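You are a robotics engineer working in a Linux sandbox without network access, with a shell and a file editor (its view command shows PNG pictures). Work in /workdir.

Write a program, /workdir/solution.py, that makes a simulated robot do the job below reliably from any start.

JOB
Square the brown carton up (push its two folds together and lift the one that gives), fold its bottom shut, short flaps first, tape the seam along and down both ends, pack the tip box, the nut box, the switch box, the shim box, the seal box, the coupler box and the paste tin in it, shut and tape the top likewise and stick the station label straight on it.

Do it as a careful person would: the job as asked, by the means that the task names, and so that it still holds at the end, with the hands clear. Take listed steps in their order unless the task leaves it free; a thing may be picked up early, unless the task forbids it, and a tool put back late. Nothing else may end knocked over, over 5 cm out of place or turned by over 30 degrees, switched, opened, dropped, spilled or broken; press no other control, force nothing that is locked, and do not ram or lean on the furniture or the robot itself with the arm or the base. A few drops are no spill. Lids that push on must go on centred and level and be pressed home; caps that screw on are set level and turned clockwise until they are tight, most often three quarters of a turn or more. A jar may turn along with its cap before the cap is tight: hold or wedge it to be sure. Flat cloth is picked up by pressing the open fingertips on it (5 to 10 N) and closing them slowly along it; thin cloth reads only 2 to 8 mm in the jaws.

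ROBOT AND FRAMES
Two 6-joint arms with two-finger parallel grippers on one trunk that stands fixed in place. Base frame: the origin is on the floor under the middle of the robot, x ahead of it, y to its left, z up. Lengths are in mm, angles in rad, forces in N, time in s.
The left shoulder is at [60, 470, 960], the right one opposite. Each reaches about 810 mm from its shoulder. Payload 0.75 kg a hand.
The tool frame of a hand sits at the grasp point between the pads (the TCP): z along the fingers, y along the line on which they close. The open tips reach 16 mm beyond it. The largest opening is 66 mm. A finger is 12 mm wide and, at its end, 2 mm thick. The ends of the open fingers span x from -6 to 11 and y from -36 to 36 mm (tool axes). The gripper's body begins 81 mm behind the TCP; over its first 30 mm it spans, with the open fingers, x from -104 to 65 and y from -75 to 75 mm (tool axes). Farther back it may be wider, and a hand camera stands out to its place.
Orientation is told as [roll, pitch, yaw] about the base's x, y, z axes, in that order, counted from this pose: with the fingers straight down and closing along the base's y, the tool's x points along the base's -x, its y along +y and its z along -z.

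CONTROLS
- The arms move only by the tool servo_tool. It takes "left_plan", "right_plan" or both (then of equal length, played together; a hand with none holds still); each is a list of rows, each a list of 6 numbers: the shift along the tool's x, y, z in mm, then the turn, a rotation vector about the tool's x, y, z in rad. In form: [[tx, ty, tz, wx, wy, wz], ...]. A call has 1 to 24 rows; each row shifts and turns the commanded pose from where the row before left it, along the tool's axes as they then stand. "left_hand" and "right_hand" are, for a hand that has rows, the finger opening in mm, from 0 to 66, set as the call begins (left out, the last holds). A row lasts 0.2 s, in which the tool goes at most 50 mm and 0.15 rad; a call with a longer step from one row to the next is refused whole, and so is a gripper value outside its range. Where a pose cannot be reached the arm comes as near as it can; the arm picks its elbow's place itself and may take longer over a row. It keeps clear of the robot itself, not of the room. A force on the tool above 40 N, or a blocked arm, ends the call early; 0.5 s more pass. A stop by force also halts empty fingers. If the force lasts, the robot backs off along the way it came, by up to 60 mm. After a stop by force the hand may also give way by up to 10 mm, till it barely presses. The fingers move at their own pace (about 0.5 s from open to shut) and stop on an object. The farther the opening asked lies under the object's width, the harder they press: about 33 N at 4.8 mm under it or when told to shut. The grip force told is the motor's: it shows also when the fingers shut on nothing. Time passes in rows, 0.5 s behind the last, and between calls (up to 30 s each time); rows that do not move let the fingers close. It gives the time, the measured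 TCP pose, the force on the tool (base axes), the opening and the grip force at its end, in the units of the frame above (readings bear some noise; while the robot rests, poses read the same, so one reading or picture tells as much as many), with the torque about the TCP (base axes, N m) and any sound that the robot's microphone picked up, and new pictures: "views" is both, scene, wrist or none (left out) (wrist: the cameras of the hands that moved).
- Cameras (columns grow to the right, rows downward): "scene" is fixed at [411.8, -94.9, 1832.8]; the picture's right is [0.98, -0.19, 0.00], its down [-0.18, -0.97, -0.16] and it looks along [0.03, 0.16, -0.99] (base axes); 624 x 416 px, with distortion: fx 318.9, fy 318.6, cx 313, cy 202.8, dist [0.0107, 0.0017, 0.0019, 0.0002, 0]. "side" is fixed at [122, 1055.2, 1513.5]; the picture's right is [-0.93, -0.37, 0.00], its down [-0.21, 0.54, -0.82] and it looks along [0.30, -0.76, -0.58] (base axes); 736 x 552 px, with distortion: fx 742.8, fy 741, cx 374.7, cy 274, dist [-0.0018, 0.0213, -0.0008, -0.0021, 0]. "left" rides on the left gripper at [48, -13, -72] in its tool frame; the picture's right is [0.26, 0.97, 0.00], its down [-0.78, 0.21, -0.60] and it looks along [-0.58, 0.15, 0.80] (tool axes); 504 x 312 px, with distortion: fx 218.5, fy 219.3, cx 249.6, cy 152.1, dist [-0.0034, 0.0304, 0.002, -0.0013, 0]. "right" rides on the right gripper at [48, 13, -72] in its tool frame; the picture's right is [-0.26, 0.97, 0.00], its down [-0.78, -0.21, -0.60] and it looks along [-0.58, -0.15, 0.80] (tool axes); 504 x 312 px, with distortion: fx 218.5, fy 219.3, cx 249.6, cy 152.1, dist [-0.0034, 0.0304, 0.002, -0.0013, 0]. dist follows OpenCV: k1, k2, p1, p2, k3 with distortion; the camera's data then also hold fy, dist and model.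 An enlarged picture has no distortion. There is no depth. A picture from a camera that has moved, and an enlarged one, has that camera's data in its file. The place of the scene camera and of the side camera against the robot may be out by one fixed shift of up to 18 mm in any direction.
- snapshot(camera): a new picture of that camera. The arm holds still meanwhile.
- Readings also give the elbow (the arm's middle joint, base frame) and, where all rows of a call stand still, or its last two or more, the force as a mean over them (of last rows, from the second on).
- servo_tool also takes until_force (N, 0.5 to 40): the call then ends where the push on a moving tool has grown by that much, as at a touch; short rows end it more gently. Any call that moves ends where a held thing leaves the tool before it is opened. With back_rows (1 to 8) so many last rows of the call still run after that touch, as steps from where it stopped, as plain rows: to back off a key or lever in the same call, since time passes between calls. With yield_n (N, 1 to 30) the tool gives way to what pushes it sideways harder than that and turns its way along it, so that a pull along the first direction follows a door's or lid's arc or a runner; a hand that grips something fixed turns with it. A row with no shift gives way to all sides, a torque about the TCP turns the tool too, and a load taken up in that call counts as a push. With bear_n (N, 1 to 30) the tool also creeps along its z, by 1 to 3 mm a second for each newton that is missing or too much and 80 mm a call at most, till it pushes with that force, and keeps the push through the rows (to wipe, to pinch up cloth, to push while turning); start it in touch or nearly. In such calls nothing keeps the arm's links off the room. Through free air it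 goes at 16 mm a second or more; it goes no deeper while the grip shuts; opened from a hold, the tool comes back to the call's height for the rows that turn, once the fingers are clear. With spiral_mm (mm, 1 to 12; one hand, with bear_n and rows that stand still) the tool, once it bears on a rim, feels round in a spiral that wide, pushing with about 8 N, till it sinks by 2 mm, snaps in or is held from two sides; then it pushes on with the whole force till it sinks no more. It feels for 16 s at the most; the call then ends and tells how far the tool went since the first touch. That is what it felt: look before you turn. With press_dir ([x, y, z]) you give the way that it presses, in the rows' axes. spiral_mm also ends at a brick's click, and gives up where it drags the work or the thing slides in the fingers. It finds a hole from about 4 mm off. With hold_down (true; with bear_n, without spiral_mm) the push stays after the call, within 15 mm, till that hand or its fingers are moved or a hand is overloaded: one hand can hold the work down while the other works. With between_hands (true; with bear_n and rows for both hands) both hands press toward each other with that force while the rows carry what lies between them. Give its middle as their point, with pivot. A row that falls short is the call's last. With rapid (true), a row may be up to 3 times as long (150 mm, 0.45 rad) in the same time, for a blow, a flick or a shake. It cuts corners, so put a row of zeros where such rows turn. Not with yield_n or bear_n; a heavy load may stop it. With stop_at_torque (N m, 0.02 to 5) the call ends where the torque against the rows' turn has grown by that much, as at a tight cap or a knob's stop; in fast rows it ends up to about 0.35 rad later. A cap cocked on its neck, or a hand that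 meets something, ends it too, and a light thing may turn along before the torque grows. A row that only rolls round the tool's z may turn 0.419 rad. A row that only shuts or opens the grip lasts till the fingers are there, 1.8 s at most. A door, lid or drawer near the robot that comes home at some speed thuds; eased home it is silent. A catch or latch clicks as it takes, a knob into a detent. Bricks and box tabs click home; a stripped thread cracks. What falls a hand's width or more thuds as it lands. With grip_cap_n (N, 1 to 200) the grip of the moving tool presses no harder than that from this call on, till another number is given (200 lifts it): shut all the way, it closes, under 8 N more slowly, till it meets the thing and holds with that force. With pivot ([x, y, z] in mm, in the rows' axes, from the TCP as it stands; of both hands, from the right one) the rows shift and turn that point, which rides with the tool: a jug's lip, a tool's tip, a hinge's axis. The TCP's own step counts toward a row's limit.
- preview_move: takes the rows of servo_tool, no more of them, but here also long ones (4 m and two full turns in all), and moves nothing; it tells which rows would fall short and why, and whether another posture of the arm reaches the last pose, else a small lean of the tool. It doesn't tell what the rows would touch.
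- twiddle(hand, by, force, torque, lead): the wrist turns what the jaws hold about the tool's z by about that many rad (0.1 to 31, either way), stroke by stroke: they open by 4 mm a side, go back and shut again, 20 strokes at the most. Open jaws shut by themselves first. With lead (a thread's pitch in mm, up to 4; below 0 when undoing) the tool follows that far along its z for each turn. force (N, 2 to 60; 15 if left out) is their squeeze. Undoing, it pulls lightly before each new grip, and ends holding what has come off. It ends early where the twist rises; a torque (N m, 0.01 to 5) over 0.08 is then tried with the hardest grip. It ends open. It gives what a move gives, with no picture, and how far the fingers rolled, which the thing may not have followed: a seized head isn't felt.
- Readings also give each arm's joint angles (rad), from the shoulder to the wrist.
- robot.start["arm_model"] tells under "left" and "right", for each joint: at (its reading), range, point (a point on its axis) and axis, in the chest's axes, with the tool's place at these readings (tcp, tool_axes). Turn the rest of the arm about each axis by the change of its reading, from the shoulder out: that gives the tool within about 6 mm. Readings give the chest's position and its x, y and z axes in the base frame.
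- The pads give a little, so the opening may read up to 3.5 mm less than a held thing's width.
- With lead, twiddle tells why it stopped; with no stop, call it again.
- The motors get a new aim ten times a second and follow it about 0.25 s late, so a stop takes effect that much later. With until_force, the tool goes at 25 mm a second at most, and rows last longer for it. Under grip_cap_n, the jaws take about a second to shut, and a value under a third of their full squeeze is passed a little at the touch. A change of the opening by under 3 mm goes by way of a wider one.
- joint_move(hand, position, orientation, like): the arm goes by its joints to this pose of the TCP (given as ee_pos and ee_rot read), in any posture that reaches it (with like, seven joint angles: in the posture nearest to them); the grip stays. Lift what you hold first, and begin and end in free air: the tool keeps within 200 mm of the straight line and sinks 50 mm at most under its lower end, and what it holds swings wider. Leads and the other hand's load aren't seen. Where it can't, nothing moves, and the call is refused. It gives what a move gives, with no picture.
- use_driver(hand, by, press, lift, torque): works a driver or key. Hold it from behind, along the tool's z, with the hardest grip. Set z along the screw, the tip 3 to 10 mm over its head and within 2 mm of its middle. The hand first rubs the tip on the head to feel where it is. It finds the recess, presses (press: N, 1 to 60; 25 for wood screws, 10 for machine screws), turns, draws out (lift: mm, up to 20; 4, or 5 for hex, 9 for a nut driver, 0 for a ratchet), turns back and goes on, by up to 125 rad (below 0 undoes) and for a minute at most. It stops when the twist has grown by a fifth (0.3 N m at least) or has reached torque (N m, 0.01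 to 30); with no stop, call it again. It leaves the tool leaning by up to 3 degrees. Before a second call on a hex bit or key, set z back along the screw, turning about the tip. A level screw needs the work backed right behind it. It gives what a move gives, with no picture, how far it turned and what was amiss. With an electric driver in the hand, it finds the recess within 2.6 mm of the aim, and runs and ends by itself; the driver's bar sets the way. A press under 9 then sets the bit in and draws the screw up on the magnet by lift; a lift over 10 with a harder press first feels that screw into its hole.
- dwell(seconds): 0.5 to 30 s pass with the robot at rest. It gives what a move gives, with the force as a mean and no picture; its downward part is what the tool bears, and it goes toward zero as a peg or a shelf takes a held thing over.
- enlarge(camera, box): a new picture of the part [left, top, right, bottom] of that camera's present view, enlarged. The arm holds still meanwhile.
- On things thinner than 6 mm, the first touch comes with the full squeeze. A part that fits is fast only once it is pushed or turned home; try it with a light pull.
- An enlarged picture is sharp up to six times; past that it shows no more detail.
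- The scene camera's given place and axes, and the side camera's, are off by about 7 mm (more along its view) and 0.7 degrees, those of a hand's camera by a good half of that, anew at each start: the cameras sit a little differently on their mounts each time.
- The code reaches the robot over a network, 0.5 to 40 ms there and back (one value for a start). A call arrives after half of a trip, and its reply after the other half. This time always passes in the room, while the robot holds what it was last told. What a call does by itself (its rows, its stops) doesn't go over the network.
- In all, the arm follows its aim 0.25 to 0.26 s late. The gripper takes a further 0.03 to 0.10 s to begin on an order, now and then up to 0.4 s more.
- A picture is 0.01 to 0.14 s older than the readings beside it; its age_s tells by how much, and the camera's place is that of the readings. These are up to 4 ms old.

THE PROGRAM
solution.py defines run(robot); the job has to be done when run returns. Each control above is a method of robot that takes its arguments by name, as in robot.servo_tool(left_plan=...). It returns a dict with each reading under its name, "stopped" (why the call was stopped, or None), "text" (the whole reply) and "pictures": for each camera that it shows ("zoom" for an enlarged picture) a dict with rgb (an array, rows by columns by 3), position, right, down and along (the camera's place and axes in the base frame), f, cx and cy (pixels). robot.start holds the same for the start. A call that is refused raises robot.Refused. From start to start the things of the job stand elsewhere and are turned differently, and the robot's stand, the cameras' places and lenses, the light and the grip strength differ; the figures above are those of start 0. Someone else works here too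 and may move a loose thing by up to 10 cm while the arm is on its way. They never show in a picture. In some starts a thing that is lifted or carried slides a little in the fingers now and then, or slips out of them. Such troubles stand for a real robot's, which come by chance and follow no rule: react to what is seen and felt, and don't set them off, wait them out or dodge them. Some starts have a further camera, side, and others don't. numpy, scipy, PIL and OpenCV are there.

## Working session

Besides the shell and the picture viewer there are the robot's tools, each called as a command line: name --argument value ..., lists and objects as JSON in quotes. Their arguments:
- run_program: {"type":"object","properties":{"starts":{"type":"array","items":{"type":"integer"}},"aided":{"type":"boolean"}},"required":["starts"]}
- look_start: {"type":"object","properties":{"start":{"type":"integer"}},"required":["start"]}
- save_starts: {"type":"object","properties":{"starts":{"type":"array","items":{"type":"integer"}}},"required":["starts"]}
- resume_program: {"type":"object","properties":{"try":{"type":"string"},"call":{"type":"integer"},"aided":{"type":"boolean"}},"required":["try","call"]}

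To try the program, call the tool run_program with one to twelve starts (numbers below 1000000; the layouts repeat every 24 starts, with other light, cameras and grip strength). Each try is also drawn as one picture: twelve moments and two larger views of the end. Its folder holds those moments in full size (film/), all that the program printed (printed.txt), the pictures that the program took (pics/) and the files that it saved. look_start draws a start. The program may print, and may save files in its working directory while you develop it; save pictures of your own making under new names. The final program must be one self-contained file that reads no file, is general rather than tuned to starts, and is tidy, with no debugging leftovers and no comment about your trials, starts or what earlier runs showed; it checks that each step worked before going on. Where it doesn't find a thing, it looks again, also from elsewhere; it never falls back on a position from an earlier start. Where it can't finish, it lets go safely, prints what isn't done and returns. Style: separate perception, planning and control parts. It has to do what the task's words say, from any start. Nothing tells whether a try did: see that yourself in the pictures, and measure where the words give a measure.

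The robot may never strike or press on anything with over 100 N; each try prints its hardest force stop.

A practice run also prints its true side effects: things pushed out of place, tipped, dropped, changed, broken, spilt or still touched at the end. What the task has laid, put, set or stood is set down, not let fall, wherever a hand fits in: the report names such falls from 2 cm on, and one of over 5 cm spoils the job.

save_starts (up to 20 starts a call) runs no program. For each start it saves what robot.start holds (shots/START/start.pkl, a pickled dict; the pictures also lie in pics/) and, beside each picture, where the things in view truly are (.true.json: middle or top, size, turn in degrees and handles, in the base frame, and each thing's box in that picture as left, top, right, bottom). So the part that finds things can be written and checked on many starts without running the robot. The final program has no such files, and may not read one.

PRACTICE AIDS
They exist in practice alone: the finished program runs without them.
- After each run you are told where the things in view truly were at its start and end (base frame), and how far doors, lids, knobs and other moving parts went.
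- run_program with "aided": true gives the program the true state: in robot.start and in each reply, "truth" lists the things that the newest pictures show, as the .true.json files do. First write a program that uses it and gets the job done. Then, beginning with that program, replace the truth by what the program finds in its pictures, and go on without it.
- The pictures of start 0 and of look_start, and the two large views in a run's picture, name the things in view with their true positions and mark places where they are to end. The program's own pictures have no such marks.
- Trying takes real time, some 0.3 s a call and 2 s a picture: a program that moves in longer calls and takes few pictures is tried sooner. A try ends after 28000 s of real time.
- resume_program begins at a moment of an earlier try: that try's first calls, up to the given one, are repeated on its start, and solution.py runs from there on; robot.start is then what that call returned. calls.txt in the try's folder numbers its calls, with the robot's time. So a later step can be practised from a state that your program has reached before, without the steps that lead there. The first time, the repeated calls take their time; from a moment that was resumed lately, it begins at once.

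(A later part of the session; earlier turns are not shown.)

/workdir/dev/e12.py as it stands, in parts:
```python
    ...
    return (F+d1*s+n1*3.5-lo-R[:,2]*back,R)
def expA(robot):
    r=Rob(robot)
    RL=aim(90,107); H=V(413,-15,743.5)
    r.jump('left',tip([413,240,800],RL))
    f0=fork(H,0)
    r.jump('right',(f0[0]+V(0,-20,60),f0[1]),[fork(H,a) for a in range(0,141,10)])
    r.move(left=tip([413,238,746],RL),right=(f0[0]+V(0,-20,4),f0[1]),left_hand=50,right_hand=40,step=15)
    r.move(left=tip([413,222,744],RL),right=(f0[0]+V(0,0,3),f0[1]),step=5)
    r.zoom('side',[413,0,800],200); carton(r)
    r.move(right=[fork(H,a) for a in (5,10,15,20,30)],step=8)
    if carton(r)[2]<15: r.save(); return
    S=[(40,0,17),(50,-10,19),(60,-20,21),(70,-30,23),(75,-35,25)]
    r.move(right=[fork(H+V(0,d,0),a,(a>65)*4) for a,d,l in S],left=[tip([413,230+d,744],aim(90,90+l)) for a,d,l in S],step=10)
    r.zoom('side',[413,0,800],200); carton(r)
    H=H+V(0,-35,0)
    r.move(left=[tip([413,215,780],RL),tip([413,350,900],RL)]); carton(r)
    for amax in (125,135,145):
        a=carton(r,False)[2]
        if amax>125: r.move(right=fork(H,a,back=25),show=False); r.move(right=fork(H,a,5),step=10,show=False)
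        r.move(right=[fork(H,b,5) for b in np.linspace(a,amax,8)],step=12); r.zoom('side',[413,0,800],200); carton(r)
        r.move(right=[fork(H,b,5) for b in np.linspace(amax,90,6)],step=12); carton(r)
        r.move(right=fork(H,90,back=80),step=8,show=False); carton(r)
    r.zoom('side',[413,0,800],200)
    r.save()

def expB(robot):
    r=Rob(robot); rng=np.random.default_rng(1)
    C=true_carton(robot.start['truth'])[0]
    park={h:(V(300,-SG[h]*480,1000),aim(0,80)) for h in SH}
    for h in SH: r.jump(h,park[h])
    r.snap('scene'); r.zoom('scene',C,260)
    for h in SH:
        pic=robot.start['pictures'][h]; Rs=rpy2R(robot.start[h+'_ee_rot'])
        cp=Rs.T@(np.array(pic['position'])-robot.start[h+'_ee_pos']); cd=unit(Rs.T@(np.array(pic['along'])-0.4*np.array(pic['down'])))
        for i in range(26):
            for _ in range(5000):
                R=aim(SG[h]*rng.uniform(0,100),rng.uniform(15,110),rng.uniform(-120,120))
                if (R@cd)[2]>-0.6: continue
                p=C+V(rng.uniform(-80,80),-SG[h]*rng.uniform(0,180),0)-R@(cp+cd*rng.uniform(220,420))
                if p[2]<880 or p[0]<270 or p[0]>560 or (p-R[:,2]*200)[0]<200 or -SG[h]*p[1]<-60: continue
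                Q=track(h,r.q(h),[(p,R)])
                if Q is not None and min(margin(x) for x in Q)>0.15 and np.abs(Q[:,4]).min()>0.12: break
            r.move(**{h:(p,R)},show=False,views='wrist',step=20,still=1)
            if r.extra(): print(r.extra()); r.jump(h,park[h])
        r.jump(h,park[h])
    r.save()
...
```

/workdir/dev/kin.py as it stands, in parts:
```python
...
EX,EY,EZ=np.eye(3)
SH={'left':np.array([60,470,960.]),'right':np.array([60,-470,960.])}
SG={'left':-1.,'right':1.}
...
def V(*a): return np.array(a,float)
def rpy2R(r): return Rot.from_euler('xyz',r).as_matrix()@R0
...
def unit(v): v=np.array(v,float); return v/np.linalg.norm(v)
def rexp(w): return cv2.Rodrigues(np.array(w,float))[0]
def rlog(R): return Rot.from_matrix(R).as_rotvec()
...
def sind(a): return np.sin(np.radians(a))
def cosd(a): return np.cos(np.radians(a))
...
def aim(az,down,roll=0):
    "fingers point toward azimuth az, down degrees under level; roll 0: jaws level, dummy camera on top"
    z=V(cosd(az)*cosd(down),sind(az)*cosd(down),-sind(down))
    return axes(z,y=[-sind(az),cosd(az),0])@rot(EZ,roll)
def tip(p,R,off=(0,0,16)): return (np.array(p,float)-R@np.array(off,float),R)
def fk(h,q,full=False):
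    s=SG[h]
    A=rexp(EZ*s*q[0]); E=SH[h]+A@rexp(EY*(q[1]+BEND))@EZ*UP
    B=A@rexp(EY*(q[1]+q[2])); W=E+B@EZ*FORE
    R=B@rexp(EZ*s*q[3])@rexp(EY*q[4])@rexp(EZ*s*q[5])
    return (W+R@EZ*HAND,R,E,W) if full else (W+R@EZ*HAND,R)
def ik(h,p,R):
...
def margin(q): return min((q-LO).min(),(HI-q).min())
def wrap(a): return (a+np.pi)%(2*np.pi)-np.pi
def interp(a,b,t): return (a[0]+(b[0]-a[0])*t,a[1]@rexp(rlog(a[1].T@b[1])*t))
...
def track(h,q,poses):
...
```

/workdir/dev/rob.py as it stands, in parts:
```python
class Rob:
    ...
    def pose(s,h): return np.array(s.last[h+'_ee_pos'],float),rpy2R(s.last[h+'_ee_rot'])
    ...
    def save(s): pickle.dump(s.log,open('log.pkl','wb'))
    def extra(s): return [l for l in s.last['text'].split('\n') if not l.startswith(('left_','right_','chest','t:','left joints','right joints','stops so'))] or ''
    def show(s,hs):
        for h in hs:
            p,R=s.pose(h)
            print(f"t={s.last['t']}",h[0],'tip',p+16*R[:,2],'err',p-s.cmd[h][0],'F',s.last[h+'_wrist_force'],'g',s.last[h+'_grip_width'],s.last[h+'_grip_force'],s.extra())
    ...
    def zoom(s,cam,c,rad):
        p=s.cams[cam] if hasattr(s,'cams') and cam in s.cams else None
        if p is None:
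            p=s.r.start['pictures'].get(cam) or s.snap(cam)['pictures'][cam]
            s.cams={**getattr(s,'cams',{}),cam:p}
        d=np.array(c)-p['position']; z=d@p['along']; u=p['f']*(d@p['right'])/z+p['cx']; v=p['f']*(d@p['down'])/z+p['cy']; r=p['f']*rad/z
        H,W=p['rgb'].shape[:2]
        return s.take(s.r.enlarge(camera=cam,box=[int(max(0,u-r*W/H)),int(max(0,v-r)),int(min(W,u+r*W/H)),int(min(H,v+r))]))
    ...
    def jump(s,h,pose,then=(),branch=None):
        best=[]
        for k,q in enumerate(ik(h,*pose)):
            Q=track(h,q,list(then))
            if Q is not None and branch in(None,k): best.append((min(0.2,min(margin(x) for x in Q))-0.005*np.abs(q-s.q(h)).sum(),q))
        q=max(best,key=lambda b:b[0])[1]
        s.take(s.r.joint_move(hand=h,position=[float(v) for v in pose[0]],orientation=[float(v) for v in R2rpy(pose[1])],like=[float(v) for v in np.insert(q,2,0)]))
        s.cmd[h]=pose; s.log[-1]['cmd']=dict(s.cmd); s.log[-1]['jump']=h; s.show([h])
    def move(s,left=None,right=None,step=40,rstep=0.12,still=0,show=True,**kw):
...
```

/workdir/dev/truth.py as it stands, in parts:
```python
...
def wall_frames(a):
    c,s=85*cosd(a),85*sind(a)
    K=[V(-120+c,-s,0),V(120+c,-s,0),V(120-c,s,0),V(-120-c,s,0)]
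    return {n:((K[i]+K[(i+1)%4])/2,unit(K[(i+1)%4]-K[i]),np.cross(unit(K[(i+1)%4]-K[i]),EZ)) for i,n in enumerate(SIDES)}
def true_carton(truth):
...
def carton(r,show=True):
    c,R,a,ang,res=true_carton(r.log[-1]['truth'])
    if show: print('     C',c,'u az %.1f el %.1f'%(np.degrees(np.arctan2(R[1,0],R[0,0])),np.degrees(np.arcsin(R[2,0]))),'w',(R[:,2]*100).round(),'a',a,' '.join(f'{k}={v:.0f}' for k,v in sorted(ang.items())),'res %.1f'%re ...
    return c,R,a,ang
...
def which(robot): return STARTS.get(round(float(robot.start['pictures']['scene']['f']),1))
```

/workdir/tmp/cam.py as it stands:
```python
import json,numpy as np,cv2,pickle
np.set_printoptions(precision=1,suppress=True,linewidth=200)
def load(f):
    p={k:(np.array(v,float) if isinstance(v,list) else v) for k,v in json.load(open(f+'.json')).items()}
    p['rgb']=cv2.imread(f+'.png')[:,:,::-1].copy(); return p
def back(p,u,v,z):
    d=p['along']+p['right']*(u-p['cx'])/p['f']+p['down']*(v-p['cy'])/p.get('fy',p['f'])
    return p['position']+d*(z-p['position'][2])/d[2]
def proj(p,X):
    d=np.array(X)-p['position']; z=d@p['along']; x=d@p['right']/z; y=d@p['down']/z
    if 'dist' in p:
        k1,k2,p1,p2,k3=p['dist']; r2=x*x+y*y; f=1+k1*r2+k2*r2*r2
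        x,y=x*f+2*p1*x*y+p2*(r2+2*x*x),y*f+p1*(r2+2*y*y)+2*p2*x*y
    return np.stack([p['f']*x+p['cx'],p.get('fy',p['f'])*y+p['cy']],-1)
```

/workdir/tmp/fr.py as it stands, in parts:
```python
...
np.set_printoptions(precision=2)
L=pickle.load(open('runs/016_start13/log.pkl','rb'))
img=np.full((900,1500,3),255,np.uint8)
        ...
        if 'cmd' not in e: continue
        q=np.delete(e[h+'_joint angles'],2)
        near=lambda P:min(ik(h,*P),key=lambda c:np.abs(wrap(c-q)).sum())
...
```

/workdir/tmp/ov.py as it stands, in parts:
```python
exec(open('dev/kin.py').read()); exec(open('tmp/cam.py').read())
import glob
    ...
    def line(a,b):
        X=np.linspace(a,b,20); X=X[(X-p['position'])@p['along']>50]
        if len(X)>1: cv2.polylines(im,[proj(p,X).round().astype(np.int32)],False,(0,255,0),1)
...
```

```bash
cd /workdir && cat runs/017_start7/pics/010_left.json 2>/dev/null || ls runs/017_start7/pics | head -20; cat > tmp/cal.py <<'E'
exec(open('dev/kin.py').read()); exec(open('tmp/cam.py').read()); exec(open('dev/truth.py').read())
import glob,sys
from scipy.ndimage import map_coordinates
np.set_printoptions(precision=2)
def panels(c,R,a,ang={}):
    out=[]
    for n,(m,d,o) in wall_frames(a).items():
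        long=n in('front','back'); L=120 if long else 85; H=50.5 if long else 47
        out.append((m+o*1.75,np.column_stack([d,o,EZ]),V(L,1.75,H)))
        for sg,k in((1,'t'),(-1,'b')):
            f=ang.get(n[0]+k,0); e=EZ*sg*cosd(f)-o*sind(f)
            out.append((m+o*1.75+EZ*sg*H+43*e,np.column_stack([d,np.cross(d,e),e]),V(L-3,1.75,43)))
    return np.array([c+R@p[0] for p in out]),np.array([R@p[1] for p in out]),np.array([p[2] for p in out])
def hits(B,o,D):
    C,A,H=B; oo=np.einsum('mi,mij->mj',o-C,A); dd=np.einsum('ni,mij->nmj',D,A)
    t1=(-H-oo)/dd; t2=(H-oo)/dd
    return (np.minimum(t1,t2).max(2)<np.maximum(t1,t2).min(2)).any(1)
def silhouette(B,p,gap=8):
    X=[];T=[]
    for c,A,H in zip(*B):
        for k in(0,2):
            t=np.arange(-H[k]+4,H[k]-3,gap)
            for s1 in(-1,1):
                for s2 in(-1,1):
                    X.append(c+np.outer(t,A[:,k])+s1*H[1]*A[:,1]+s2*H[2-k]*A[:,2-k]); T.append(np.tile(A[:,k],(len(t),1)))
    X=np.vstack(X);T=np.vstack(T); D=X-p['position']
    N=np.cross(D,T); N/=np.linalg.norm(N,axis=1)[:,None]
    a=hits(B,p['position'],D+N*0.2); b=hits(B,p['position'],D-N*0.2)
    k=(a!=b)&(D@p['along']>0.5*np.linalg.norm(D,axis=1)); N[a]*=-1
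    return X[k],N[k]
def edges(p,X,N,reach):
    u=proj(p,X); n=proj(p,X+N)-u; t=proj(p,X+np.cross(N,X-p['position'])/300)-u
    m=np.c_[t[:,1],-t[:,0]]; m*=np.sign((m*n).sum(1))[:,None]; n=m/np.linalg.norm(m,axis=1)[:,None]
    s=np.arange(-reach-4,reach+4.1,0.5); P=u[:,None]+n[:,None]*s[None,:,None]
    I=np.stack([map_coordinates(p['rgb'][...,c].astype(float),[P[...,1],P[...,0]],order=1,cval=np.nan) for c in range(3)],-1)
    b=(I[...,0]-I[...,2])/(I.sum(-1)+30); g=b[:,6:-10]-b[:,10:-6]
    ok=(b[:,:-16]>0.1)&(b[:,16:]<0.06)&(I.mean(-1)[:,16:]>60)
    g=np.nan_to_num(g)*ok; k=g.argmax(1); good=g.max(1)>0.06
    w=np.clip(g-0.5*g.max(1)[:,None],0,None)*(np.abs(np.arange(g.shape[1])-k[:,None])<5)
    d=(w*s[8:-8]).sum(1)/(w.sum(1)+1e-9)
    return X[good],(u+n*d[:,None])[good],n[good]
def grav(h,q):
    p,R,E,W=fk(h,q,True); ms=[((SH[h]+E)/2,0.8,1),((E+W)/2,0.75,2),(W+R@V(-15,0,70),0.8,5)]
    s=SG[h]; A=rexp(EZ*s*q[0]); f=unit(W-E); B=A@rexp(EY*(q[1]+q[2]))@rexp(EZ*s*q[3])
    ax=[(EZ*s,SH[h]),(A@EY,SH[h]),(A@EY,E),(f*s,W),(B@EY,W),(R[:,2]*s,W)]
    return V(*[sum(np.cross(c-o,-EZ*9.81*m)@a/1000 for c,m,k in ms if k>=j) for j,(a,o) in enumerate(ax)])
if __name__=='__main__':
  run=sys.argv[1]; L=pickle.load(open(run+'/log.pkl','rb'))
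  T={t['name']:t for e in L for t in e.get('truth',[])}
  c,R,a,ang,res=true_carton(list(T.values())); B=panels(c,R,a); print(c,res)
  for h in SH:
    V_=[]
    for f in sorted(glob.glob(f'{run}/pics/*_{h}.png')):
        p=load(f[:-4]); e=min((e for e in L if 't' in e),key=lambda e:np.linalg.norm(e[h+'_ee_pos']+rpy2R(e[h+'_ee_rot'])@V(48,13*SG[h],-72)-p['position']))
        P=(np.array(e[h+'_ee_pos']),rpy2R(e[h+'_ee_rot'])); q=np.delete(e[h+'_joint angles'],2)
        V_.append((p,P,q,grav(h,q)))
    def hand(v,x):
        p,P,q,g=v; a=fk(h,q); b=fk(h,q+np.radians(x[6:12]+x[12:18]*g+x[18:24]*np.tanh(g/0.03)))
        return P[0]+b[0]-a[0]+x[24:27]*5,b[1]@a[1].T@P[1]
    def cam(v,x):
        p,P,q,g=v; hp,hR=hand(v,x); M=hR@rexp(np.radians(x[3:6]))@P[1].T
        return {**p,'position':hp+hR@(P[1].T@(p['position']-P[0])+x[:3]*3),**{k:M@p[k] for k in('right','down','along')}}
    x=np.zeros(27)
    for name,free,reaches in(('joint',list(range(12)),(30,15,8,4)),('mount',list(range(6)),(0,)),('joint',list(range(12)),(0,)),('j+base',list(range(12))+[24,25,26],(0,)),('flex',list(range(18)),(0,4)),('all',list(range(27)),(0,4))):
        for reach in reaches:
            if reach: E=[edges(cam(v,x),*silhouette(B,cam(v,x)),reach) for v in V_]
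            def full(y): z=np.zeros(27); z[free]=y; return z
            def res(y): return np.concatenate([((proj(cam(v,full(y)),e[0])-e[1])*e[2]).sum(1) for v,e in zip(V_,E)]+[y*0.3])
            s=least_squares(res,x[free],loss='cauchy' if reach else 'soft_l1',f_scale=max(0.7,reach/6)); x=full(s.x)
        print(h,name,'n',len(s.fun),'med %.2f p90 %.2f'%(np.median(np.abs(s.fun)),np.percentile(np.abs(s.fun),90)),'mount',x[:3]*3,x[3:6],'q',x[6:12],*(['flex',x[12:18],'play',x[18:24],'base',x[24:]*5] if len(free)>12 else []))
    d=np.array([np.r_[hand(v,x)[0]-v[1][0],np.degrees(rlog(v[1][1].T@hand(v,x)[1]))] for v in V_]); print('  hand err mean',d.mean(0),'sd',d.std(0))
E
(python3 tmp/cal.py runs/017_start7 > tmp/c7.txt &  python3 tmp/cal.py runs/017_start8 > tmp/c8.txt; wait); cat tmp/c7.txt tmp/c8.txt
```

```text
{"position": [346.7, 236.0, 1027.4], "right": [0.2925, -0.9154, 0.2765], "down": [-0.7985, -0.0748, 0.5975], "along": [-0.5263, -0.3955, -0.7527], "f": 218.5, "cx": 249.6, "cy": 152.1, "fy": 219.3, "dist": [-0.0034, 0.0304, 0.002, -0.0013, 0], "model": "radial", "age_s": 0.028}[363.05  29.15 746.95] 0.5441422693318154
left joint n 2094 med 0.26 p90 0.71 mount [-2.41  2.4   3.44] [ 0.34  0.09 -0.64] q [ 1.36  0.12 -0.31 -3.34 -0.06 -1.67]
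left mount n 2088 med 5.16 p90 13.30 mount [-9.12 -0.09 -1.19] [-0.47  1.71 -0.11] q [0. 0. 0. 0. 0. 0.]
left joint n 2094 med 0.27 p90 0.68 mount [-2.26  2.18  3.58] [ 0.32  0.06 -0.75] q [ 1.36  0.13 -0.34 -3.34 -0.04 -1.78]
left j+base n 2097 med 0.17 p90 0.58 mount [-2.54  0.92  1.4 ] [ 0.26  0.09 -1.83] q [ 1.1   0.17 -0.44 -3.35  0.16 -3.03] flex [0. 0. 0. 0. 0. 0.] play [0. 0. 0. 0. 0. 0.] base [-0.9  -2.4  -2.04]
left flex n 2058 med 0.18 p90 0.54 mount [ -7.15 -10.2    3.24] [  0.27   0.02 -16.67] q [  1.37   0.48  -0.89  -3.33   0.05 -17.66] flex [ 0.   -0.04  0.12  0.18 -0.03  0.02] play [0. 0. 0. 0. 0. 0.] base [0. 0. 0.]
left all n 2053 med 0.14 p90 0.49 mount [-2.59  1.13  2.65] [ 0.27  0.05 -1.78] q [ 1.1   0.23 -0.42 -3.35  0.13 -2.97] flex [-0.   -0.02  0.09  0.58  0.26  1.06] play [-0.    0.23 -0.42 -0.03 -0.   -0.05] base [-1.39 -2.1   0.28]
  hand err mean [ 0.76 -2.2   0.08 -1.06  0.39  5.15] sd [2.31 2.12 2.22 1.91 1.95 1.09]
right joint n 2270 med 0.19 p90 0.67 mount [-1.03  1.93  0.91] [-0.36 -0.35  0.72] q [-0.35  0.16  0.07  0.16  0.1   1.41]
right mount n 2264 med 0.66 p90 2.09 mount [-0.09  3.2   2.28] [-0.42 -0.35  2.4 ] q [0. 0. 0. 0. 0. 0.]
right joint n 2270 med 0.21 p90 0.69 mount [-1.04  2.06  1.19] [-0.34 -0.35  0.79] q [-0.35  0.1   0.13  0.17  0.07  1.35]
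right j+base n 2273 med 0.15 p90 0.53 mount [-0.95  2.63  2.09] [-0.34 -0.37  1.26] q [-0.07  0.12  0.37  0.2  -0.09  1.1 ] flex [0. 0. 0. 0. 0. 0.] play [0. 0. 0. 0. 0. 0.] base [ 2.79 -1.07  2.57]
right flex n 2277 med 0.17 p90 0.64 mount [-0.97  1.86 -0.18] [-0.41 -0.3   0.97] q [-0.32  0.39 -0.1   0.13  0.07  1.18] flex [ 0.   -0.01  0.04 -0.52 -0.41 -0.53] play [0. 0. 0. 0. 0. 0.] base [0. 0. 0.]
right all n 2277 med 0.13 p90 0.51 mount [-0.98  2.43  0.69] [-0.38 -0.33  1.25] q [-0.03  0.01  0.09  0.19 -0.03  1.15] flex [ 0.    0.01  0.06 -0.31 -0.32  0.1 ] play [-0.    0.01  0.09  0.02  0.01  0.01] base [ 3.29 -0.89  1.04]
  hand err mean [ 2.   -1.76 -1.47 -0.08  0.11  1.26] sd [0.35 0.53 0.27 0.26 0.3  0.14]
[373.06  16.51 746.95] 0.5553306418554942
left joint n 2198 med 0.47 p90 1.41 mount [-56.48  62.31  -1.61] [ -0.46   0.36 116.17] q [  0.26   1.37  -1.33  -2.97   2.01 116.24]
left mount n 2192 med 6.43 p90 17.47 mount [-34.41  -0.32 -20.16] [ 0.11  7.33 -2.01] q [0. 0. 0. 0. 0. 0.]
left joint n 2198 med 0.55 p90 1.33 mount [ 1.25 19.86 -1.58] [-0.09  0.56 25.04] q [ 0.23  1.29 -1.31 -3.    2.05 25.13]
left j+base n 2201 med 0.34 p90 0.99 mount [-0.78 -5.12 -1.68] [-0.12  0.55 -2.47] q [ 0.73  1.01 -0.36 -2.79  1.75 -1.98] flex [0. 0. 0. 0. 0. 0.] play [0. 0. 0. 0. 0. 0.] base [ 8.29 -0.51  2.97]
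left flex n 2185 med 0.37 p90 1.19 mount [-0.35 -2.67 -5.41] [-0.09  0.65 -0.29] q [ 0.32  2.65 -2.72 -3.13  2.04 -0.05] flex [ 0.   -0.11  0.3  -1.24 -0.87  0.42] play [0. 0. 0. 0. 0. 0.] base [0. 0. 0.]
left all n 2178 med 0.28 p90 0.96 mount [-0.47 -4.34 -1.22] [-0.11  0.55 -1.61] q [ 0.78  0.78 -0.57 -2.88  1.61 -1.06] flex [ 0.   -0.04  0.18 -0.39 -0.13  0.73] play [-0.    0.78 -0.57  0.   -0.   -0.  ] base [7.29 0.5  4.58]
  hand err mean [ 6.73  4.25 -2.56 -0.56  0.82  2.7 ] sd [2.88 1.39 1.65 2.51 2.25 0.9 ]
right joint n 2353 med 0.30 p90 0.94 mount [  4.56   1.43 -10.3 ] [0.38 0.05 0.12] q [-1.45 -0.18 -0.5   4.2   1.33 -2.22]
right mount n 2347 med 6.87 p90 14.93 mount [28.07 33.5  -5.99] [ 5.61 -2.97 -2.02] q [0. 0. 0. 0. 0. 0.]
right joint n 2353 med 0.33 p90 0.87 mount [  4.32   1.71 -10.59] [0.36 0.06 0.54] q [-1.45 -0.13 -0.53  4.2   1.33 -2.66]
right j+base n 2356 med 0.31 p90 0.84 mount [  4.73  -0.55 -11.71] [ 0.35  0.09 -2.01] q [-1.28 -0.22 -0.57  4.26  1.47  0.04] flex [0. 0. 0. 0. 0. 0.] play [0. 0. 0. 0. 0. 0.] base [ 2.09 -0.85 -1.79]
right flex n 2352 med 0.30 p90 0.84 mount [ 4.54  1.21 -9.49] [0.34 0.03 0.12] q [-1.44 -0.39 -0.06  4.18  1.31 -2.24] flex [-0.    0.01 -0.11 -0.12  0.31 -0.51] play [0. 0. 0. 0. 0. 0.] base [0. 0. 0.]
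right all n 2340 med 0.24 p90 0.80 mount [  5.06  -1.66 -12.92] [ 0.33  0.15 -3.05] q [-1.28 -0.67  0.1   4.27  1.54  1.03] flex [-0.    0.06 -0.07 -0.15 -0.41  2.33] play [-0.   -0.67  0.1  -0.01  0.03 -0.21] base [ 3.3   0.8  -6.14]
  hand err mean [-0.82  0.14  2.7  -0.93 -0.17  3.36] sd [2.38 3.12 2.44 2.47 2.72 1.61]
```

```bash
cd /workdir
python3 tmp/cal.py runs/016_start13 | grep -A1 'all'; cat > dev/e13.py <<'E'
def settle(r,left=None,right=None,n=2,**kw):
    T={h:t for h,t in(('left',left),('right',right)) if t is not None}
    r.move(**T,show=False,**kw)
    for i in range(n):
        if max(np.linalg.norm(r.pose(h)[0]-t[0]) for h,t in T.items())<2: break
        r.move(**{h:(r.cmd[h][0]+t[0]-r.pose(h)[0],t[1]@r.pose(h)[1].T@r.cmd[h][1]) for h,t in T.items()},show=False)
    r.show(T)
def wallpt(H,a,s,deep=0):
    "point on the right wall's outside, s from the fold"
    return H+V(0,-cosd(a),sind(a))*(170-s)+V(0,-sind(a),-cosd(a))*(3.5-deep)
def fork(H,a,press=0,back=0,w=40):
    down=np.interp(a,[60,90,140],[38,45,62]); R=aim(90,down,90)
    lo=R@V(0,-w/2,16); hi=R@V(0,w/2,16)
    if lo[2]>hi[2]: lo,hi=hi,lo
    s=((hi-lo)[2]-3.5*cosd(a)-3.5)/max(sind(a),0.1)
    return (wallpt(H,a,s+press)-lo-R[:,2]*back,R)
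def overbend(r,H):
    RL=aim(90,107)
    r.move(left=[tip([413,H[1]+265,780],RL),tip([413,350,900],RL)],show=False); carton(r)
    for amax in (125,135,145):
        a=carton(r,False)[2]
        if a<50: return
        if amax>125: r.move(right=fork(H,a,back=25),show=False); r.move(right=fork(H,a,5),step=10,show=False)
        r.move(right=[fork(H,b,5) for b in np.linspace(a,amax,8)],step=12); r.zoom('side',[413,0,800],200); carton(r)
        r.move(right=[fork(H,b,0) for b in np.linspace(amax,90,6)],step=12); carton(r)
        r.move(right=fork(H,90,back=80),step=8,show=False); carton(r)
    r.zoom('side',[413,0,800],200)
def run(robot):
    r=Rob(robot); pure=which(robot) in(12,15)
    RL=aim(90,100); H=V(413,-15,743.5)
    def rp(a,over):
        if pure:
            R=aim(90,np.interp(a,[0,30,60],[74,55,38]),90); lo=min((R@V(0,s*33,16) for s in(1,-1)),key=lambda v:v[2])
            return (wallpt(H,a,0)+V(0,over,0)-lo,R)
        return tip(wallpt(H,a,0)+V(0,over,0),aim(90,np.interp(a,[0,15,40,70],[78,75,55,35])))
    r.jump('left',tip([413,245,800],RL))
    f0=rp(0,-16)
    r.jump('right',(f0[0]+V(0,0,80),f0[1]),[rp(a,0) for a in range(0,70,10)]+[fork(H,a) for a in range(70,141,10)])
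    r.move(left=r.cmd['left'],right=r.cmd['right'],left_hand=50,right_hand=66 if pure else 40,show=False)
    settle(r,left=tip([413,242,743],RL),right=(f0[0]+V(0,0,3),f0[1]),step=15)
    r.move(left=tip([413,215,741],RL),right=(rp(0,12)[0]+V(0,0,3),f0[1]),step=5)
    r.zoom('side',[413,0,800],200); carton(r)
    for a,o in((3,14),(6,14),(10,12),(15,10),(20,8)):
        r.move(right=rp(a,o),step=5); b=carton(r)[2]
    if b<8: r.zoom('side',[413,0,800],200); r.save(); return
    S=[(30,0,12),(40,0,17),(50,-10,19),(60,-20,21),(70,-30,23),(75,-35,25)]
    def rq(a,d):
        if pure and a>=60: return fork(H+V(0,d,0),a,-3,w=66)
        p,R=rp(a,0); return (p+V(0,d,0)+wallpt(H,a,np.interp(a,[20,50],[10,25]))-wallpt(H,a,0),R)
    r.move(right=[rq(a,d) for a,d,l in S],left=[tip([413,231+d,743],aim(90,90+l)) for a,d,l in S],step=10)
    r.zoom('side',[413,0,800],200); c,R,a,_=carton(r)
    H=V(413,c[1]-120+85*cosd(a),743.5)
    r.move(right=fork(H,78,4),right_hand=40,step=10); r.zoom('side',[413,0,800],200); carton(r)
    overbend(r,H)
    r.save()
E
./mk e13.py
```

```text
left all n 771 med 0.19 p90 0.58 mount [-2.45 -0.81 -4.26] [ 0.14  0.1  -1.04] q [ 0.42  0.5  -0.37 -1.76  0.26  1.09] flex [ 0.   -0.05  0.08 -0.28 -1.51  0.09] play [ 0.    0.5  -0.37 -0.03  0.38  0.04] base [-0.76 -1.54 -2.19]
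  hand err mean [ 1.22 -0.29 -4.89 -1.33  0.36  0.16] sd [0.6  1.04 0.41 0.43 0.59 0.48]
--
right all n 701 med 0.15 p90 0.61 mount [-2.78  1.47 -5.91] [-0.01  0.25  0.36] q [-0.3   0.36 -0.53  0.53  1.68  0.6 ] flex [-0.   -0.02 -0.15 -0.66 -1.47  0.05] play [-0.    0.36 -0.53 -0.08  1.26  0.12] base [  2.89   1.36 -11.18]
  hand err mean [ 1.77 -0.02 -7.91 -0.09  1.47  1.06] sd [1.   1.24 0.72 0.82 0.28 0.12]
```

run_program --starts '[12,13]' --aided true

```text
start 12: the program ran to its end; ended at 16 s after 14 calls; force stops 1, the hardest at 40 N; side effects: spares is still touched; spares right is still touched; spares left is still touched; picture: runs/018_start12/film.png
truly, at the start (base frame, mm): brown carton middle [413.0, 105.0, 742.0], turned -90.0 degrees; tip box middle [298.0, 305.0, 756.0], turned -87.0 degrees; brown carton inside top [368.0, 105.0, 828.0], turned -90.0 degrees; nut box middle [298.0, 410.0, 758.0], turned -94.0 degrees; switch box middle [378.0, 305.0, 754.0], turned -92.0 degrees; shim box middle [378.0, 410.0, 751.0], turned -85.0 degrees; seal box middle [458.0, 305.0, 755.0], turned -88.0 degrees; coupler box middle [458.0, 410.0, 755.0], turned -93.0 degrees; paste tin middle [538.0, 330.0, 757.0], turned -90.0 degrees; station label middle [403.0, -445.0, 815.0], turned -90.0 degrees; brown carton back bottom flap middle [319.0, -65.0, 752.0], turned to 0.0 degrees (shut 90.0, open 0.0); brown carton back wall middle [413.0, -65.0, 752.0], turned to 178.0 degrees (shut 90.0, open 0.0); brown carton front bottom flap middle [319.0, 105.0, 742.0], turned to 0.0 degrees (shut 90.0, open 0.0); brown carton left bottom flap middle [323.0, 140.0, 749.0], turned to 0.0 degrees (shut 90.0, open 0.0); brown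 carton left wall middle [413.0, 140.0, 749.0], turned to 2.0 degrees (shut 90.0, open 0.0); brown carton left top flap middle [503.0, 140.0, 749.0], turned to 0.0 degrees (shut 90.0, open 0.0)
truly, at the end (base frame, mm): brown carton middle [414.0, 112.0, 755.0], turned -89.0 degrees; tip box middle [298.0, 305.0, 756.0], turned -87.0 degrees; brown carton inside top [369.0, 121.0, 842.0], turned -89.0 degrees; nut box middle [298.0, 410.0, 758.0], turned -94.0 degrees; switch box middle [378.0, 305.0, 754.0], turned -92.0 degrees; shim box middle [378.0, 410.0, 751.0], turned -85.0 degrees; seal box middle [458.0, 305.0, 755.0], turned -88.0 degrees; coupler box middle [458.0, 410.0, 755.0], turned -93.0 degrees; paste tin middle [538.0, 330.0, 757.0], turned -90.0 degrees; station label middle [403.0, -445.0, 815.0], turned -90.0 degrees; brown carton right wall middle [416.0, -91.0, 782.0], turned to 2.0 degrees (shut 90.0, open 0.0); brown carton left wall middle [413.0, 148.0, 758.0], turned to 2.0 degrees (shut 90.0, open 0.0); brown carton back wall middle [416.0, -55.0, 784.0], turned to 178.0 degrees (shut 90.0, open 0.0); brown carton right top flap middle [506.0, -90.0, 782.0], turned to -0.0 degrees (shut 90.0, open 0.0); brown carton right bottom flap middle [327.0, -92.0, 782.0], turned to -0.0 degrees (shut 90.0, open 0.0); brown carton left top flap middle [503.0, 149.0, 758.0], turned to 0.0 degrees (shut 90.0, open 0.0)
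truly, parts that move: brown carton back bottom flap turns from 90 (shut) to 0 (open) degrees: 0 at the start, 0 to 0 on the way, 0 at the end; brown carton back wall turns from 90 (shut) to 0 (open) degrees: 178 at the start, 178 to 178 on the way, 178 at the end; brown carton front bottom flap turns from 90 (shut) to 0 (open) degrees: 0 at the start, 0 to 0 on the way, 0 at the end; brown carton left bottom flap turns from 90 (shut) to 0 (open) degrees: 0 at the start, 0 to 0 on the way, 0 at the end; brown carton left wall turns from 90 (shut) to 0 (open) degrees: 2 at the start, 2 to 2 on the way, 2 at the end; brown carton left top flap turns from 90 (shut) to 0 (open) degrees: 0 at the start, 0 to 0 on the way, 0 at the end; brown carton front top flap turns from 90 (shut) to 0 (open) degrees: 0 at the start, 0 to 0 on the way, 0 at the end; brown carton back top flap turns from 90 (shut) to 0 (open) degrees: 0 at the start, 0 to 0 on the way, 0 at the end
t=1.8 l tip [408.3 248.8 795.1] err [-4.4  3.6 -4.9] F [-4.6, 3.3, 2.2] g 66.0 0.1 
t=3.6 r tip [ 408.8 -172.4  814.5] err [ -3.8  -2.8 -14.5] F [8.4, 5.4, -3.8] g 66.0 0.0 
t=7.5 l tip [411.3 244.1 741. ] err [-5.8  7.3 -3.3] F [-5.2, 4.7, 4.9] g 49.8 0.1 
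t=7.5 r tip [ 414.1 -172.3  750.4] err [-7.1 -0.3 -5.7] F [-6.9, -3.1, 1.8] g 65.7 0.1 
t=9.7 l tip [415.1 240.9 741.2] err [ 2.4 25.6  0.2] F [-18.3, 21.3, 24.7] g 47.2 0.2 
t=9.7 r tip [ 416.1 -156.6  747.8] err [  3.2 -15.1  -4.3] F [-9.3, -11.9, 10.1] g 66.0 0.1 
     C [413.   20.  747.1] u az 90.0 el -0.1 w [100.  -0.   0.] a 2.0 bb=0 bt=0 lb=0 lt=0 res 0.5
t=10.7 r tip [ 414.4 -151.9  748.2] err [0. 0. 0.] F [-2.0, 0.8, 0.7] g 65.7 0.0 ['stopped in row 2 (left hand): the force on the tool passed its limit at 40 N (the readings are from after the stop); the commanded pose is now the measured one']
     C [412.   24.3 747.1] u az 90.1 el -0.1 w [100.   0.   0.] a 2.0 bb=0 bt=0 lb=0 lt=0 res 0.7
t=12.2 r tip [ 414.4 -148.5  758.5] err [  1.6  -8.7 -10.3] F [7.2, 3.7, -6.5] g 66.0 0.0 
     C [413.3  25.9 749.3] u az 90.5 el -0.6 w [100.   1.  -0.] a 2.0 bb=0 bt=0 lb=0 lt=0 res 0.6
t=13.4 r tip [ 415.3 -148.1  772.5] err [ 2.4 -7.2 -9.5] F [7.9, 4.0, -6.3] g 66.0 0.1 
     C [414.   26.5 755.5] u az 90.6 el -2.5 w [100.   1.   0.] a 2.0 bb=0 bt=0 lb=0 lt=0 res 0.5
t=14.7 r tip [ 415.4 -147.4  789. ] err [ 2.6 -6.8 -9.2] F [7.5, 3.3, -6.0] g 66.0 0.0 
     C [414.2  27.5 762.6] u az 90.6 el -4.5 w [100.   1.  -0.] a 2.0 bb=0 bt=0 lb=0 lt=0 res 0.5
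t=16.1 r tip [ 416.5 -146.1  804.8] err [ 3.6 -6.7 -9.2] F [7.0, 3.0, -4.9] g 66.0 0.0 
     C [414.8  28.4 769.7] u az 90.8 el -6.4 w [100.   1.  -0.] a 2.0 bb=0 bt=0 lb=0 lt=0 res 0.5

start 13: the program ran to its end; ended at 16 s after 14 calls; force stops 0; side effects: spares is still touched; spares right is still touched; spares back is still touched; spares left is still touched; picture: runs/018_start13/film.png
truly, at the start (base frame, mm): brown carton middle [413.0, 105.0, 742.0], turned -90.0 degrees; tip box middle [298.0, 305.0, 756.0], turned -87.0 degrees; brown carton inside top [368.0, 105.0, 828.0], turned -90.0 degrees; nut box middle [298.0, 410.0, 758.0], turned -94.0 degrees; switch box middle [378.0, 305.0, 754.0], turned -92.0 degrees; shim box middle [378.0, 410.0, 751.0], turned -85.0 degrees; seal box middle [458.0, 305.0, 755.0], turned -88.0 degrees; coupler box middle [458.0, 410.0, 755.0], turned -93.0 degrees; paste tin middle [538.0, 330.0, 757.0], turned -90.0 degrees; station label middle [403.0, -445.0, 815.0], turned -90.0 degrees; brown carton back bottom flap middle [319.0, -65.0, 752.0], turned to 0.0 degrees (shut 90.0, open 0.0); brown carton front bottom flap middle [319.0, 105.0, 742.0], turned to 0.0 degrees (shut 90.0, open 0.0); brown carton left bottom flap middle [323.0, 140.0, 749.0], turned to 0.0 degrees (shut 90.0, open 0.0); brown carton back wall middle [413.0, -65.0, 752.0], turned to 178.0 degrees (shut 90.0, open 0.0); brown carton left wall middle [413.0, 140.0, 749.0], turned to 2.0 degrees (shut 90.0, open 0.0); brown carton back top flap middle [507.0, -65.0, 752.0], turned to 0.0 degrees (shut 90.0, open 0.0)
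truly, at the end (base frame, mm): brown carton middle [412.0, 109.0, 753.0], turned -91.0 degrees; tip box middle [298.0, 305.0, 756.0], turned -87.0 degrees; brown carton inside top [368.0, 118.0, 839.0], turned -91.0 degrees; nut box middle [298.0, 410.0, 758.0], turned -94.0 degrees; switch box middle [378.0, 305.0, 754.0], turned -92.0 degrees; shim box middle [378.0, 410.0, 751.0], turned -85.0 degrees; seal box middle [458.0, 305.0, 755.0], turned -88.0 degrees; coupler box middle [458.0, 410.0, 755.0], turned -93.0 degrees; paste tin middle [538.0, 330.0, 757.0], turned -90.0 degrees; station label middle [403.0, -445.0, 815.0], turned -90.0 degrees; brown carton right wall middle [410.0, -95.0, 775.0], turned to 2.0 degrees (shut 90.0, open 0.0); brown carton left wall middle [413.0, 144.0, 756.0], turned to 2.0 degrees (shut 90.0, open 0.0); red tape gun middle [433.0, -300.0, 769.0], turned 3.0 degrees; brown carton right top flap middle [500.0, -96.0, 775.0], turned to -0.0 degrees (shut 90.0, open 0.0); brown carton back wall middle [410.0, -59.0, 779.0], turned to 178.0 degrees (shut 90.0, open 0.0); brown carton left bottom flap middle [323.0, 146.0, 756.0], turned to 0.0 degrees (shut 90.0, open 0.0)
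truly, parts that move: brown carton back bottom flap turns from 90 (shut) to 0 (open) degrees: 0 at the start, 0 to 0 on the way, 0 at the end; brown carton front bottom flap turns from 90 (shut) to 0 (open) degrees: 0 at the start, 0 to 0 on the way, 0 at the end; brown carton left bottom flap turns from 90 (shut) to 0 (open) degrees: 0 at the start, 0 to 0 on the way, 0 at the end; brown carton back wall turns from 90 (shut) to 0 (open) degrees: 178 at the start, 178 to 178 on the way, 178 at the end; brown carton left wall turns from 90 (shut) to 0 (open) degrees: 2 at the start, 2 to 2 on the way, 2 at the end; brown carton back top flap turns from 90 (shut) to 0 (open) degrees: 0 at the start, 0 to 0 on the way, 0 at the end; brown carton left top flap turns from 90 (shut) to 0 (open) degrees: 0 at the start, 0 to 0 on the way, 0 at the end; brown carton front top flap turns from 90 (shut) to 0 (open) degrees: 0 at the start, 0 to 0 on the way, 0 at the end
t=2.0 l tip [412.7 246.4 798.4] err [-0.2  1.3 -1.6] F [1.5, -1.0, 3.6] g 65.9 0.0 
t=4.4 r tip [ 408.9 -203.1  806.8] err [ -3.7  -1.8 -13.2] F [7.9, 5.0, -2.9] g 65.9 0.0 
t=8.5 l tip [412.4 241.5 741.6] err [-3.2  2.6 -3.9] F [-0.7, 1.0, 2.5] g 50.0 0.3 
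t=8.5 r tip [ 412.5 -198.9  743.2] err [-4.9  8.1  1.3] F [2.2, 4.1, 7.7] g 39.7 0.1 
t=10.5 l tip [414.1 239.  741.6] err [ 1.4 23.7  0.6] F [-15.3, 19.1, 21.9] g 48.5 0.1 
t=10.5 r tip [ 415.9 -196.1  742.6] err [  3.1 -22.8  -0.4] F [-16.2, -19.2, 22.9] g 38.2 0.0 
     C [413.2  19.9 747.1] u az 90.1 el -0.0 w [100.   0.   0.] a 2.0 bt=0 lb=0 lt=0 res 0.4
t=11.4 r tip [ 417.6 -192.3  743. ] err [  4.7 -21.   -5.8] F [-7.7, -13.4, 14.9] g 39.5 0.1 
     C [413.2  19.9 747.1] u az 90.1 el -0.0 w [100.   0.   0.] a 2.0 bt=0 lb=0 lt=0 res 0.4
t=12.6 r tip [ 411.3 -184.1  743.5] err [ -1.4 -13.3 -14.2] F [-0.1, -2.5, -2.8] g 40.1 0.1 
     C [411.   23.3 747.2] u az 89.2 el -0.0 w [100.  -1.   0.] a 2.0 bt=0 lb=0 lt=0 res 0.5
t=13.7 r tip [ 411.3 -183.9  751. ] err [ -1.3 -12.4 -18.5] F [6.8, 0.5, -5.0] g 40.1 0.2 
     C [411.1  23.5 750.7] u az 89.2 el -1.2 w [100.  -1.  -0.] a 2.0 bt=0 lb=0 lt=0 res 0.6
t=14.8 r tip [ 412.4 -183.2  764.9] err [ -0.2 -12.5 -19.1] F [5.6, -1.0, -5.3] g 40.1 0.5 
     C [411.4  23.8 757.7] u az 89.3 el -3.1 w [100.  -1.  -0.] a 2.0 bt=0 lb=0 lt=0 res 0.5
t=16.0 r tip [ 411.5 -181.5  780.4] err [ -1.1 -13.  -17.8] F [9.0, 0.7, -4.3] g 40.1 0.0 
     C [411.3  24.8 766. ] u az 89.2 el -5.5 w [100.  -1.   0.] a 2.0 bt=0 lb=0 lt=0 res 0.6
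```

```bash
cd /workdir && cat > tmp/fr.py <<'E'
import sys
__name__='x'; exec(open('tmp/cal.py').read())
img=np.full((900,1500,3),255,np.uint8)
for run in sys.argv[1:]:
  L=pickle.load(open(run+'/log.pkl','rb'))
  for hi,h in enumerate(('left','right')):
    D=[]
    for e in L:
        if h not in e.get('path',{}) or 'out of reach' in e['text']: continue
        q=np.delete(e[h+'_joint angles'],2)
        near=lambda P:min(ik(h,*P),key=lambda c:np.abs(wrap(c-q)).sum())
        qm=near((np.array(e[h+'_ee_pos']),rpy2R(e[h+'_ee_rot']))); P=e['path'][h]
        if len(P)<6: continue
        qc=near(P[-1]); D.append((np.degrees(qc-near(P[-6]))/4,np.degrees(qm-qc),grav(h,qm)))
    D=np.array(D)
    for j in range(6):
        ox,oy=250+500*(j%3),225+450*(j//3)
        cv2.line(img,(ox-240,oy),(ox+240,oy),(0,0,0)); cv2.line(img,(ox,oy-200),(ox,oy+200),(0,0,0))
        for k in(-2,-1,1,2): cv2.line(img,(ox-240,oy-k*80),(ox+240,oy-k*80),(220,220,220))
        for d,e,g in D[:,:,j]:
            if abs(d)>0.3: cv2.circle(img,(int(ox+(g*(0,22,50,400,400,0)[j] if j not in(0,5) else d*30)),int(oy-e*80)),2+int(abs(d)),(255,0,0) if d>0 else (0,0,255),1 if hi else -1)
cv2.imwrite('tmp/a.png',img)
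E
python3 tmp/fr.py runs/017_start7 runs/017_start8
```

```text
(no output)
```

View /workdir/tmp/a.png

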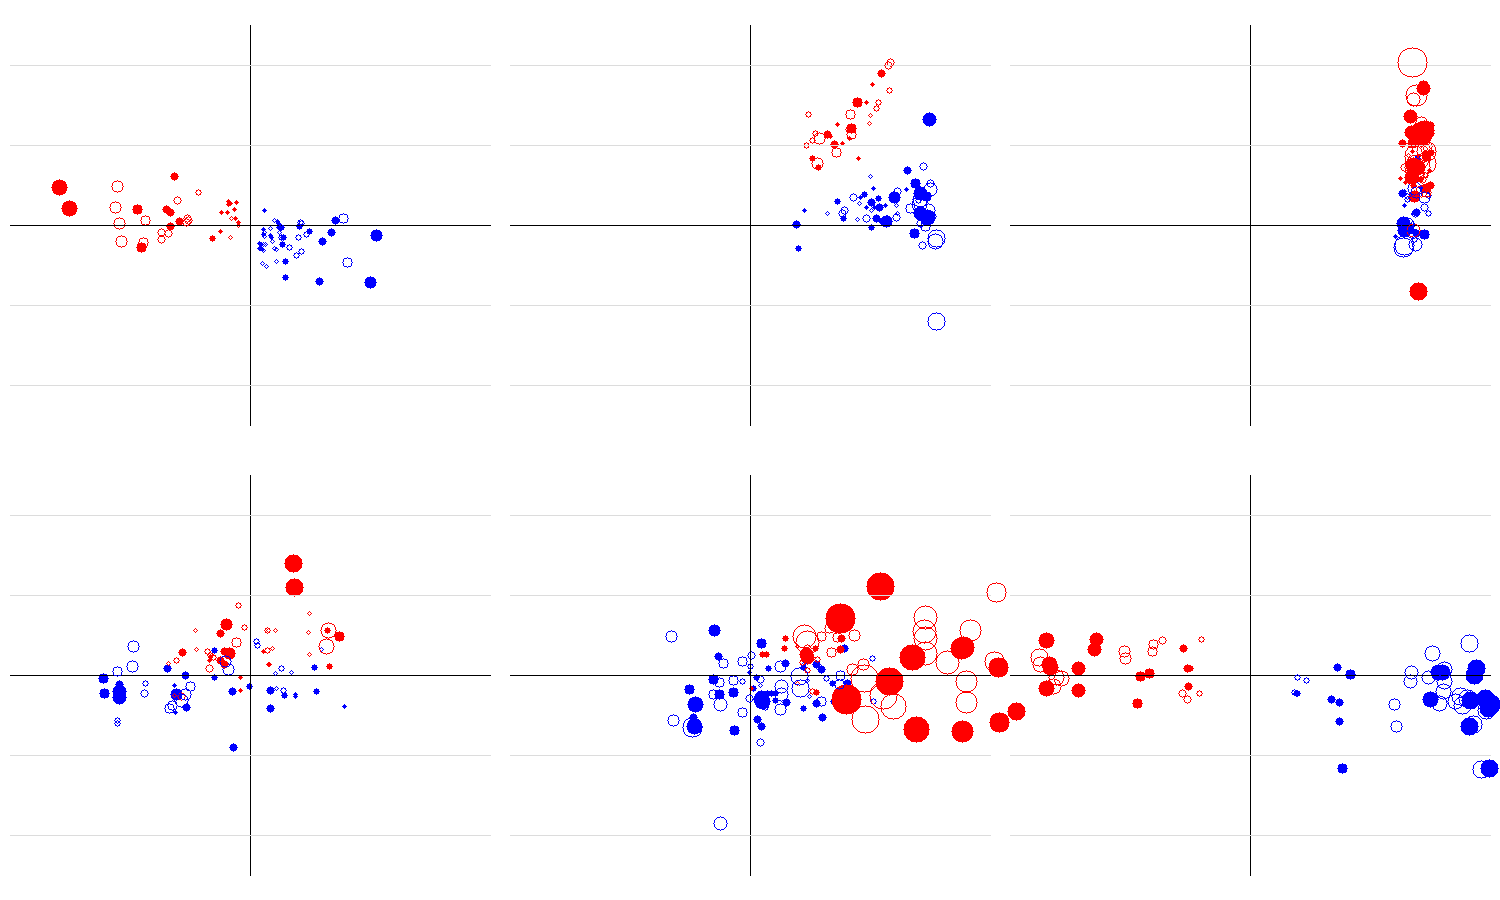

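```bash
cd /workdir && python3 - <<'E'
s=open('dev/kin.py').read()
s+='''def grav(h,q,load=0):
    p,R,E,W=fk(h,q,True); ms=[((SH[h]+E)/2,0.8,1),((E+W)/2,0.75,2),(W+R@V(-15,0,70),0.8,5),(p+R[:,2]*40,load,5)]
    s=SG[h]; A=rexp(EZ*s*q[0]); f=unit(W-E); B=A@rexp(EY*(q[1]+q[2]))@rexp(EZ*s*q[3])
    ax=[(EZ*s,SH[h]),(A@EY,SH[h]),(A@EY,E),(f*s,W),(B@EY,W),(R[:,2]*s,W)]
    return V(*[sum(((c-o)[0]*a[1]-(c-o)[1]*a[0])*m*0.00981 for c,m,k in ms if k>=j) for j,(a,o) in enumerate(ax)])
'''
open('dev/kin.py','w').write(s)
s=open('dev/e13.py').read()
s=s.replace("def run(robot):\n    r=Rob(robot); pure","def expA(robot):\n    r=Rob(robot); pure")
a=s.index("    settle(r,left=tip([413,242,743]"); b=s.index("    if b<8:")
s=s[:a]+'''    settle(r,left=tip([413,238,750],RL),right=(f0[0]+V(0,0,7),f0[1]),step=15)
    r.move(left=tip([413,238,738],RL),step=5)
    r.move(right=(rp(0,36)[0]+V(0,0,9),f0[1]),step=5); r.show(['left'])
    r.zoom('side',[413,0,800],200); carton(r)
    for a,o in((6,38),(10,36),(15,32),(20,28),(25,24)):
        r.move(right=rp(a,o),step=5); r.show(['left']); b=carton(r)[2]
'''+s[b:]
s+='''
def expB(robot):
    r=Rob(robot); rng=np.random.default_rng(which(robot))
    for h in SH: r.jump(h,(V(350,-SG[h]*400,1000),aim(0,80)))
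    for i in range(45):
        P={}
        for h in SH:
            while True:
                p=V(rng.uniform(300,560),-SG[h]*rng.uniform(130,400),rng.uniform(900,1050))
                az=np.degrees(np.arctan2(*(p-SH[h])[1::-1]))+rng.uniform(-60,60)
                Q=track(h,r.q(h),[(p,aim(az,rng.uniform(50,100),rng.uniform(-40,40)))])
                if Q is not None and min(margin(x) for x in Q)>0.25 and np.abs(Q[:,4]).min()>0.3: break
            d=np.radians(rng.choice([-1,1],6)); P[h]=[fk(h,Q[-1]+d*k) for k in (0,1,2,3,3.5,3.8,4)]
        r.move(**{h:v[0] for h,v in P.items()},show=False); r.move(**{h:v[1:] for h,v in P.items()},show=False); r.log[-1]['slow']=1
        if r.extra(): print(r.extra()); break
    r.save()
def run(robot):
    (expA if which(robot) in(12,13) else expB)(robot)
'''
open('dev/e13.py','w').write(s)
E
./mk e13.py
```

```text
(no output)
```

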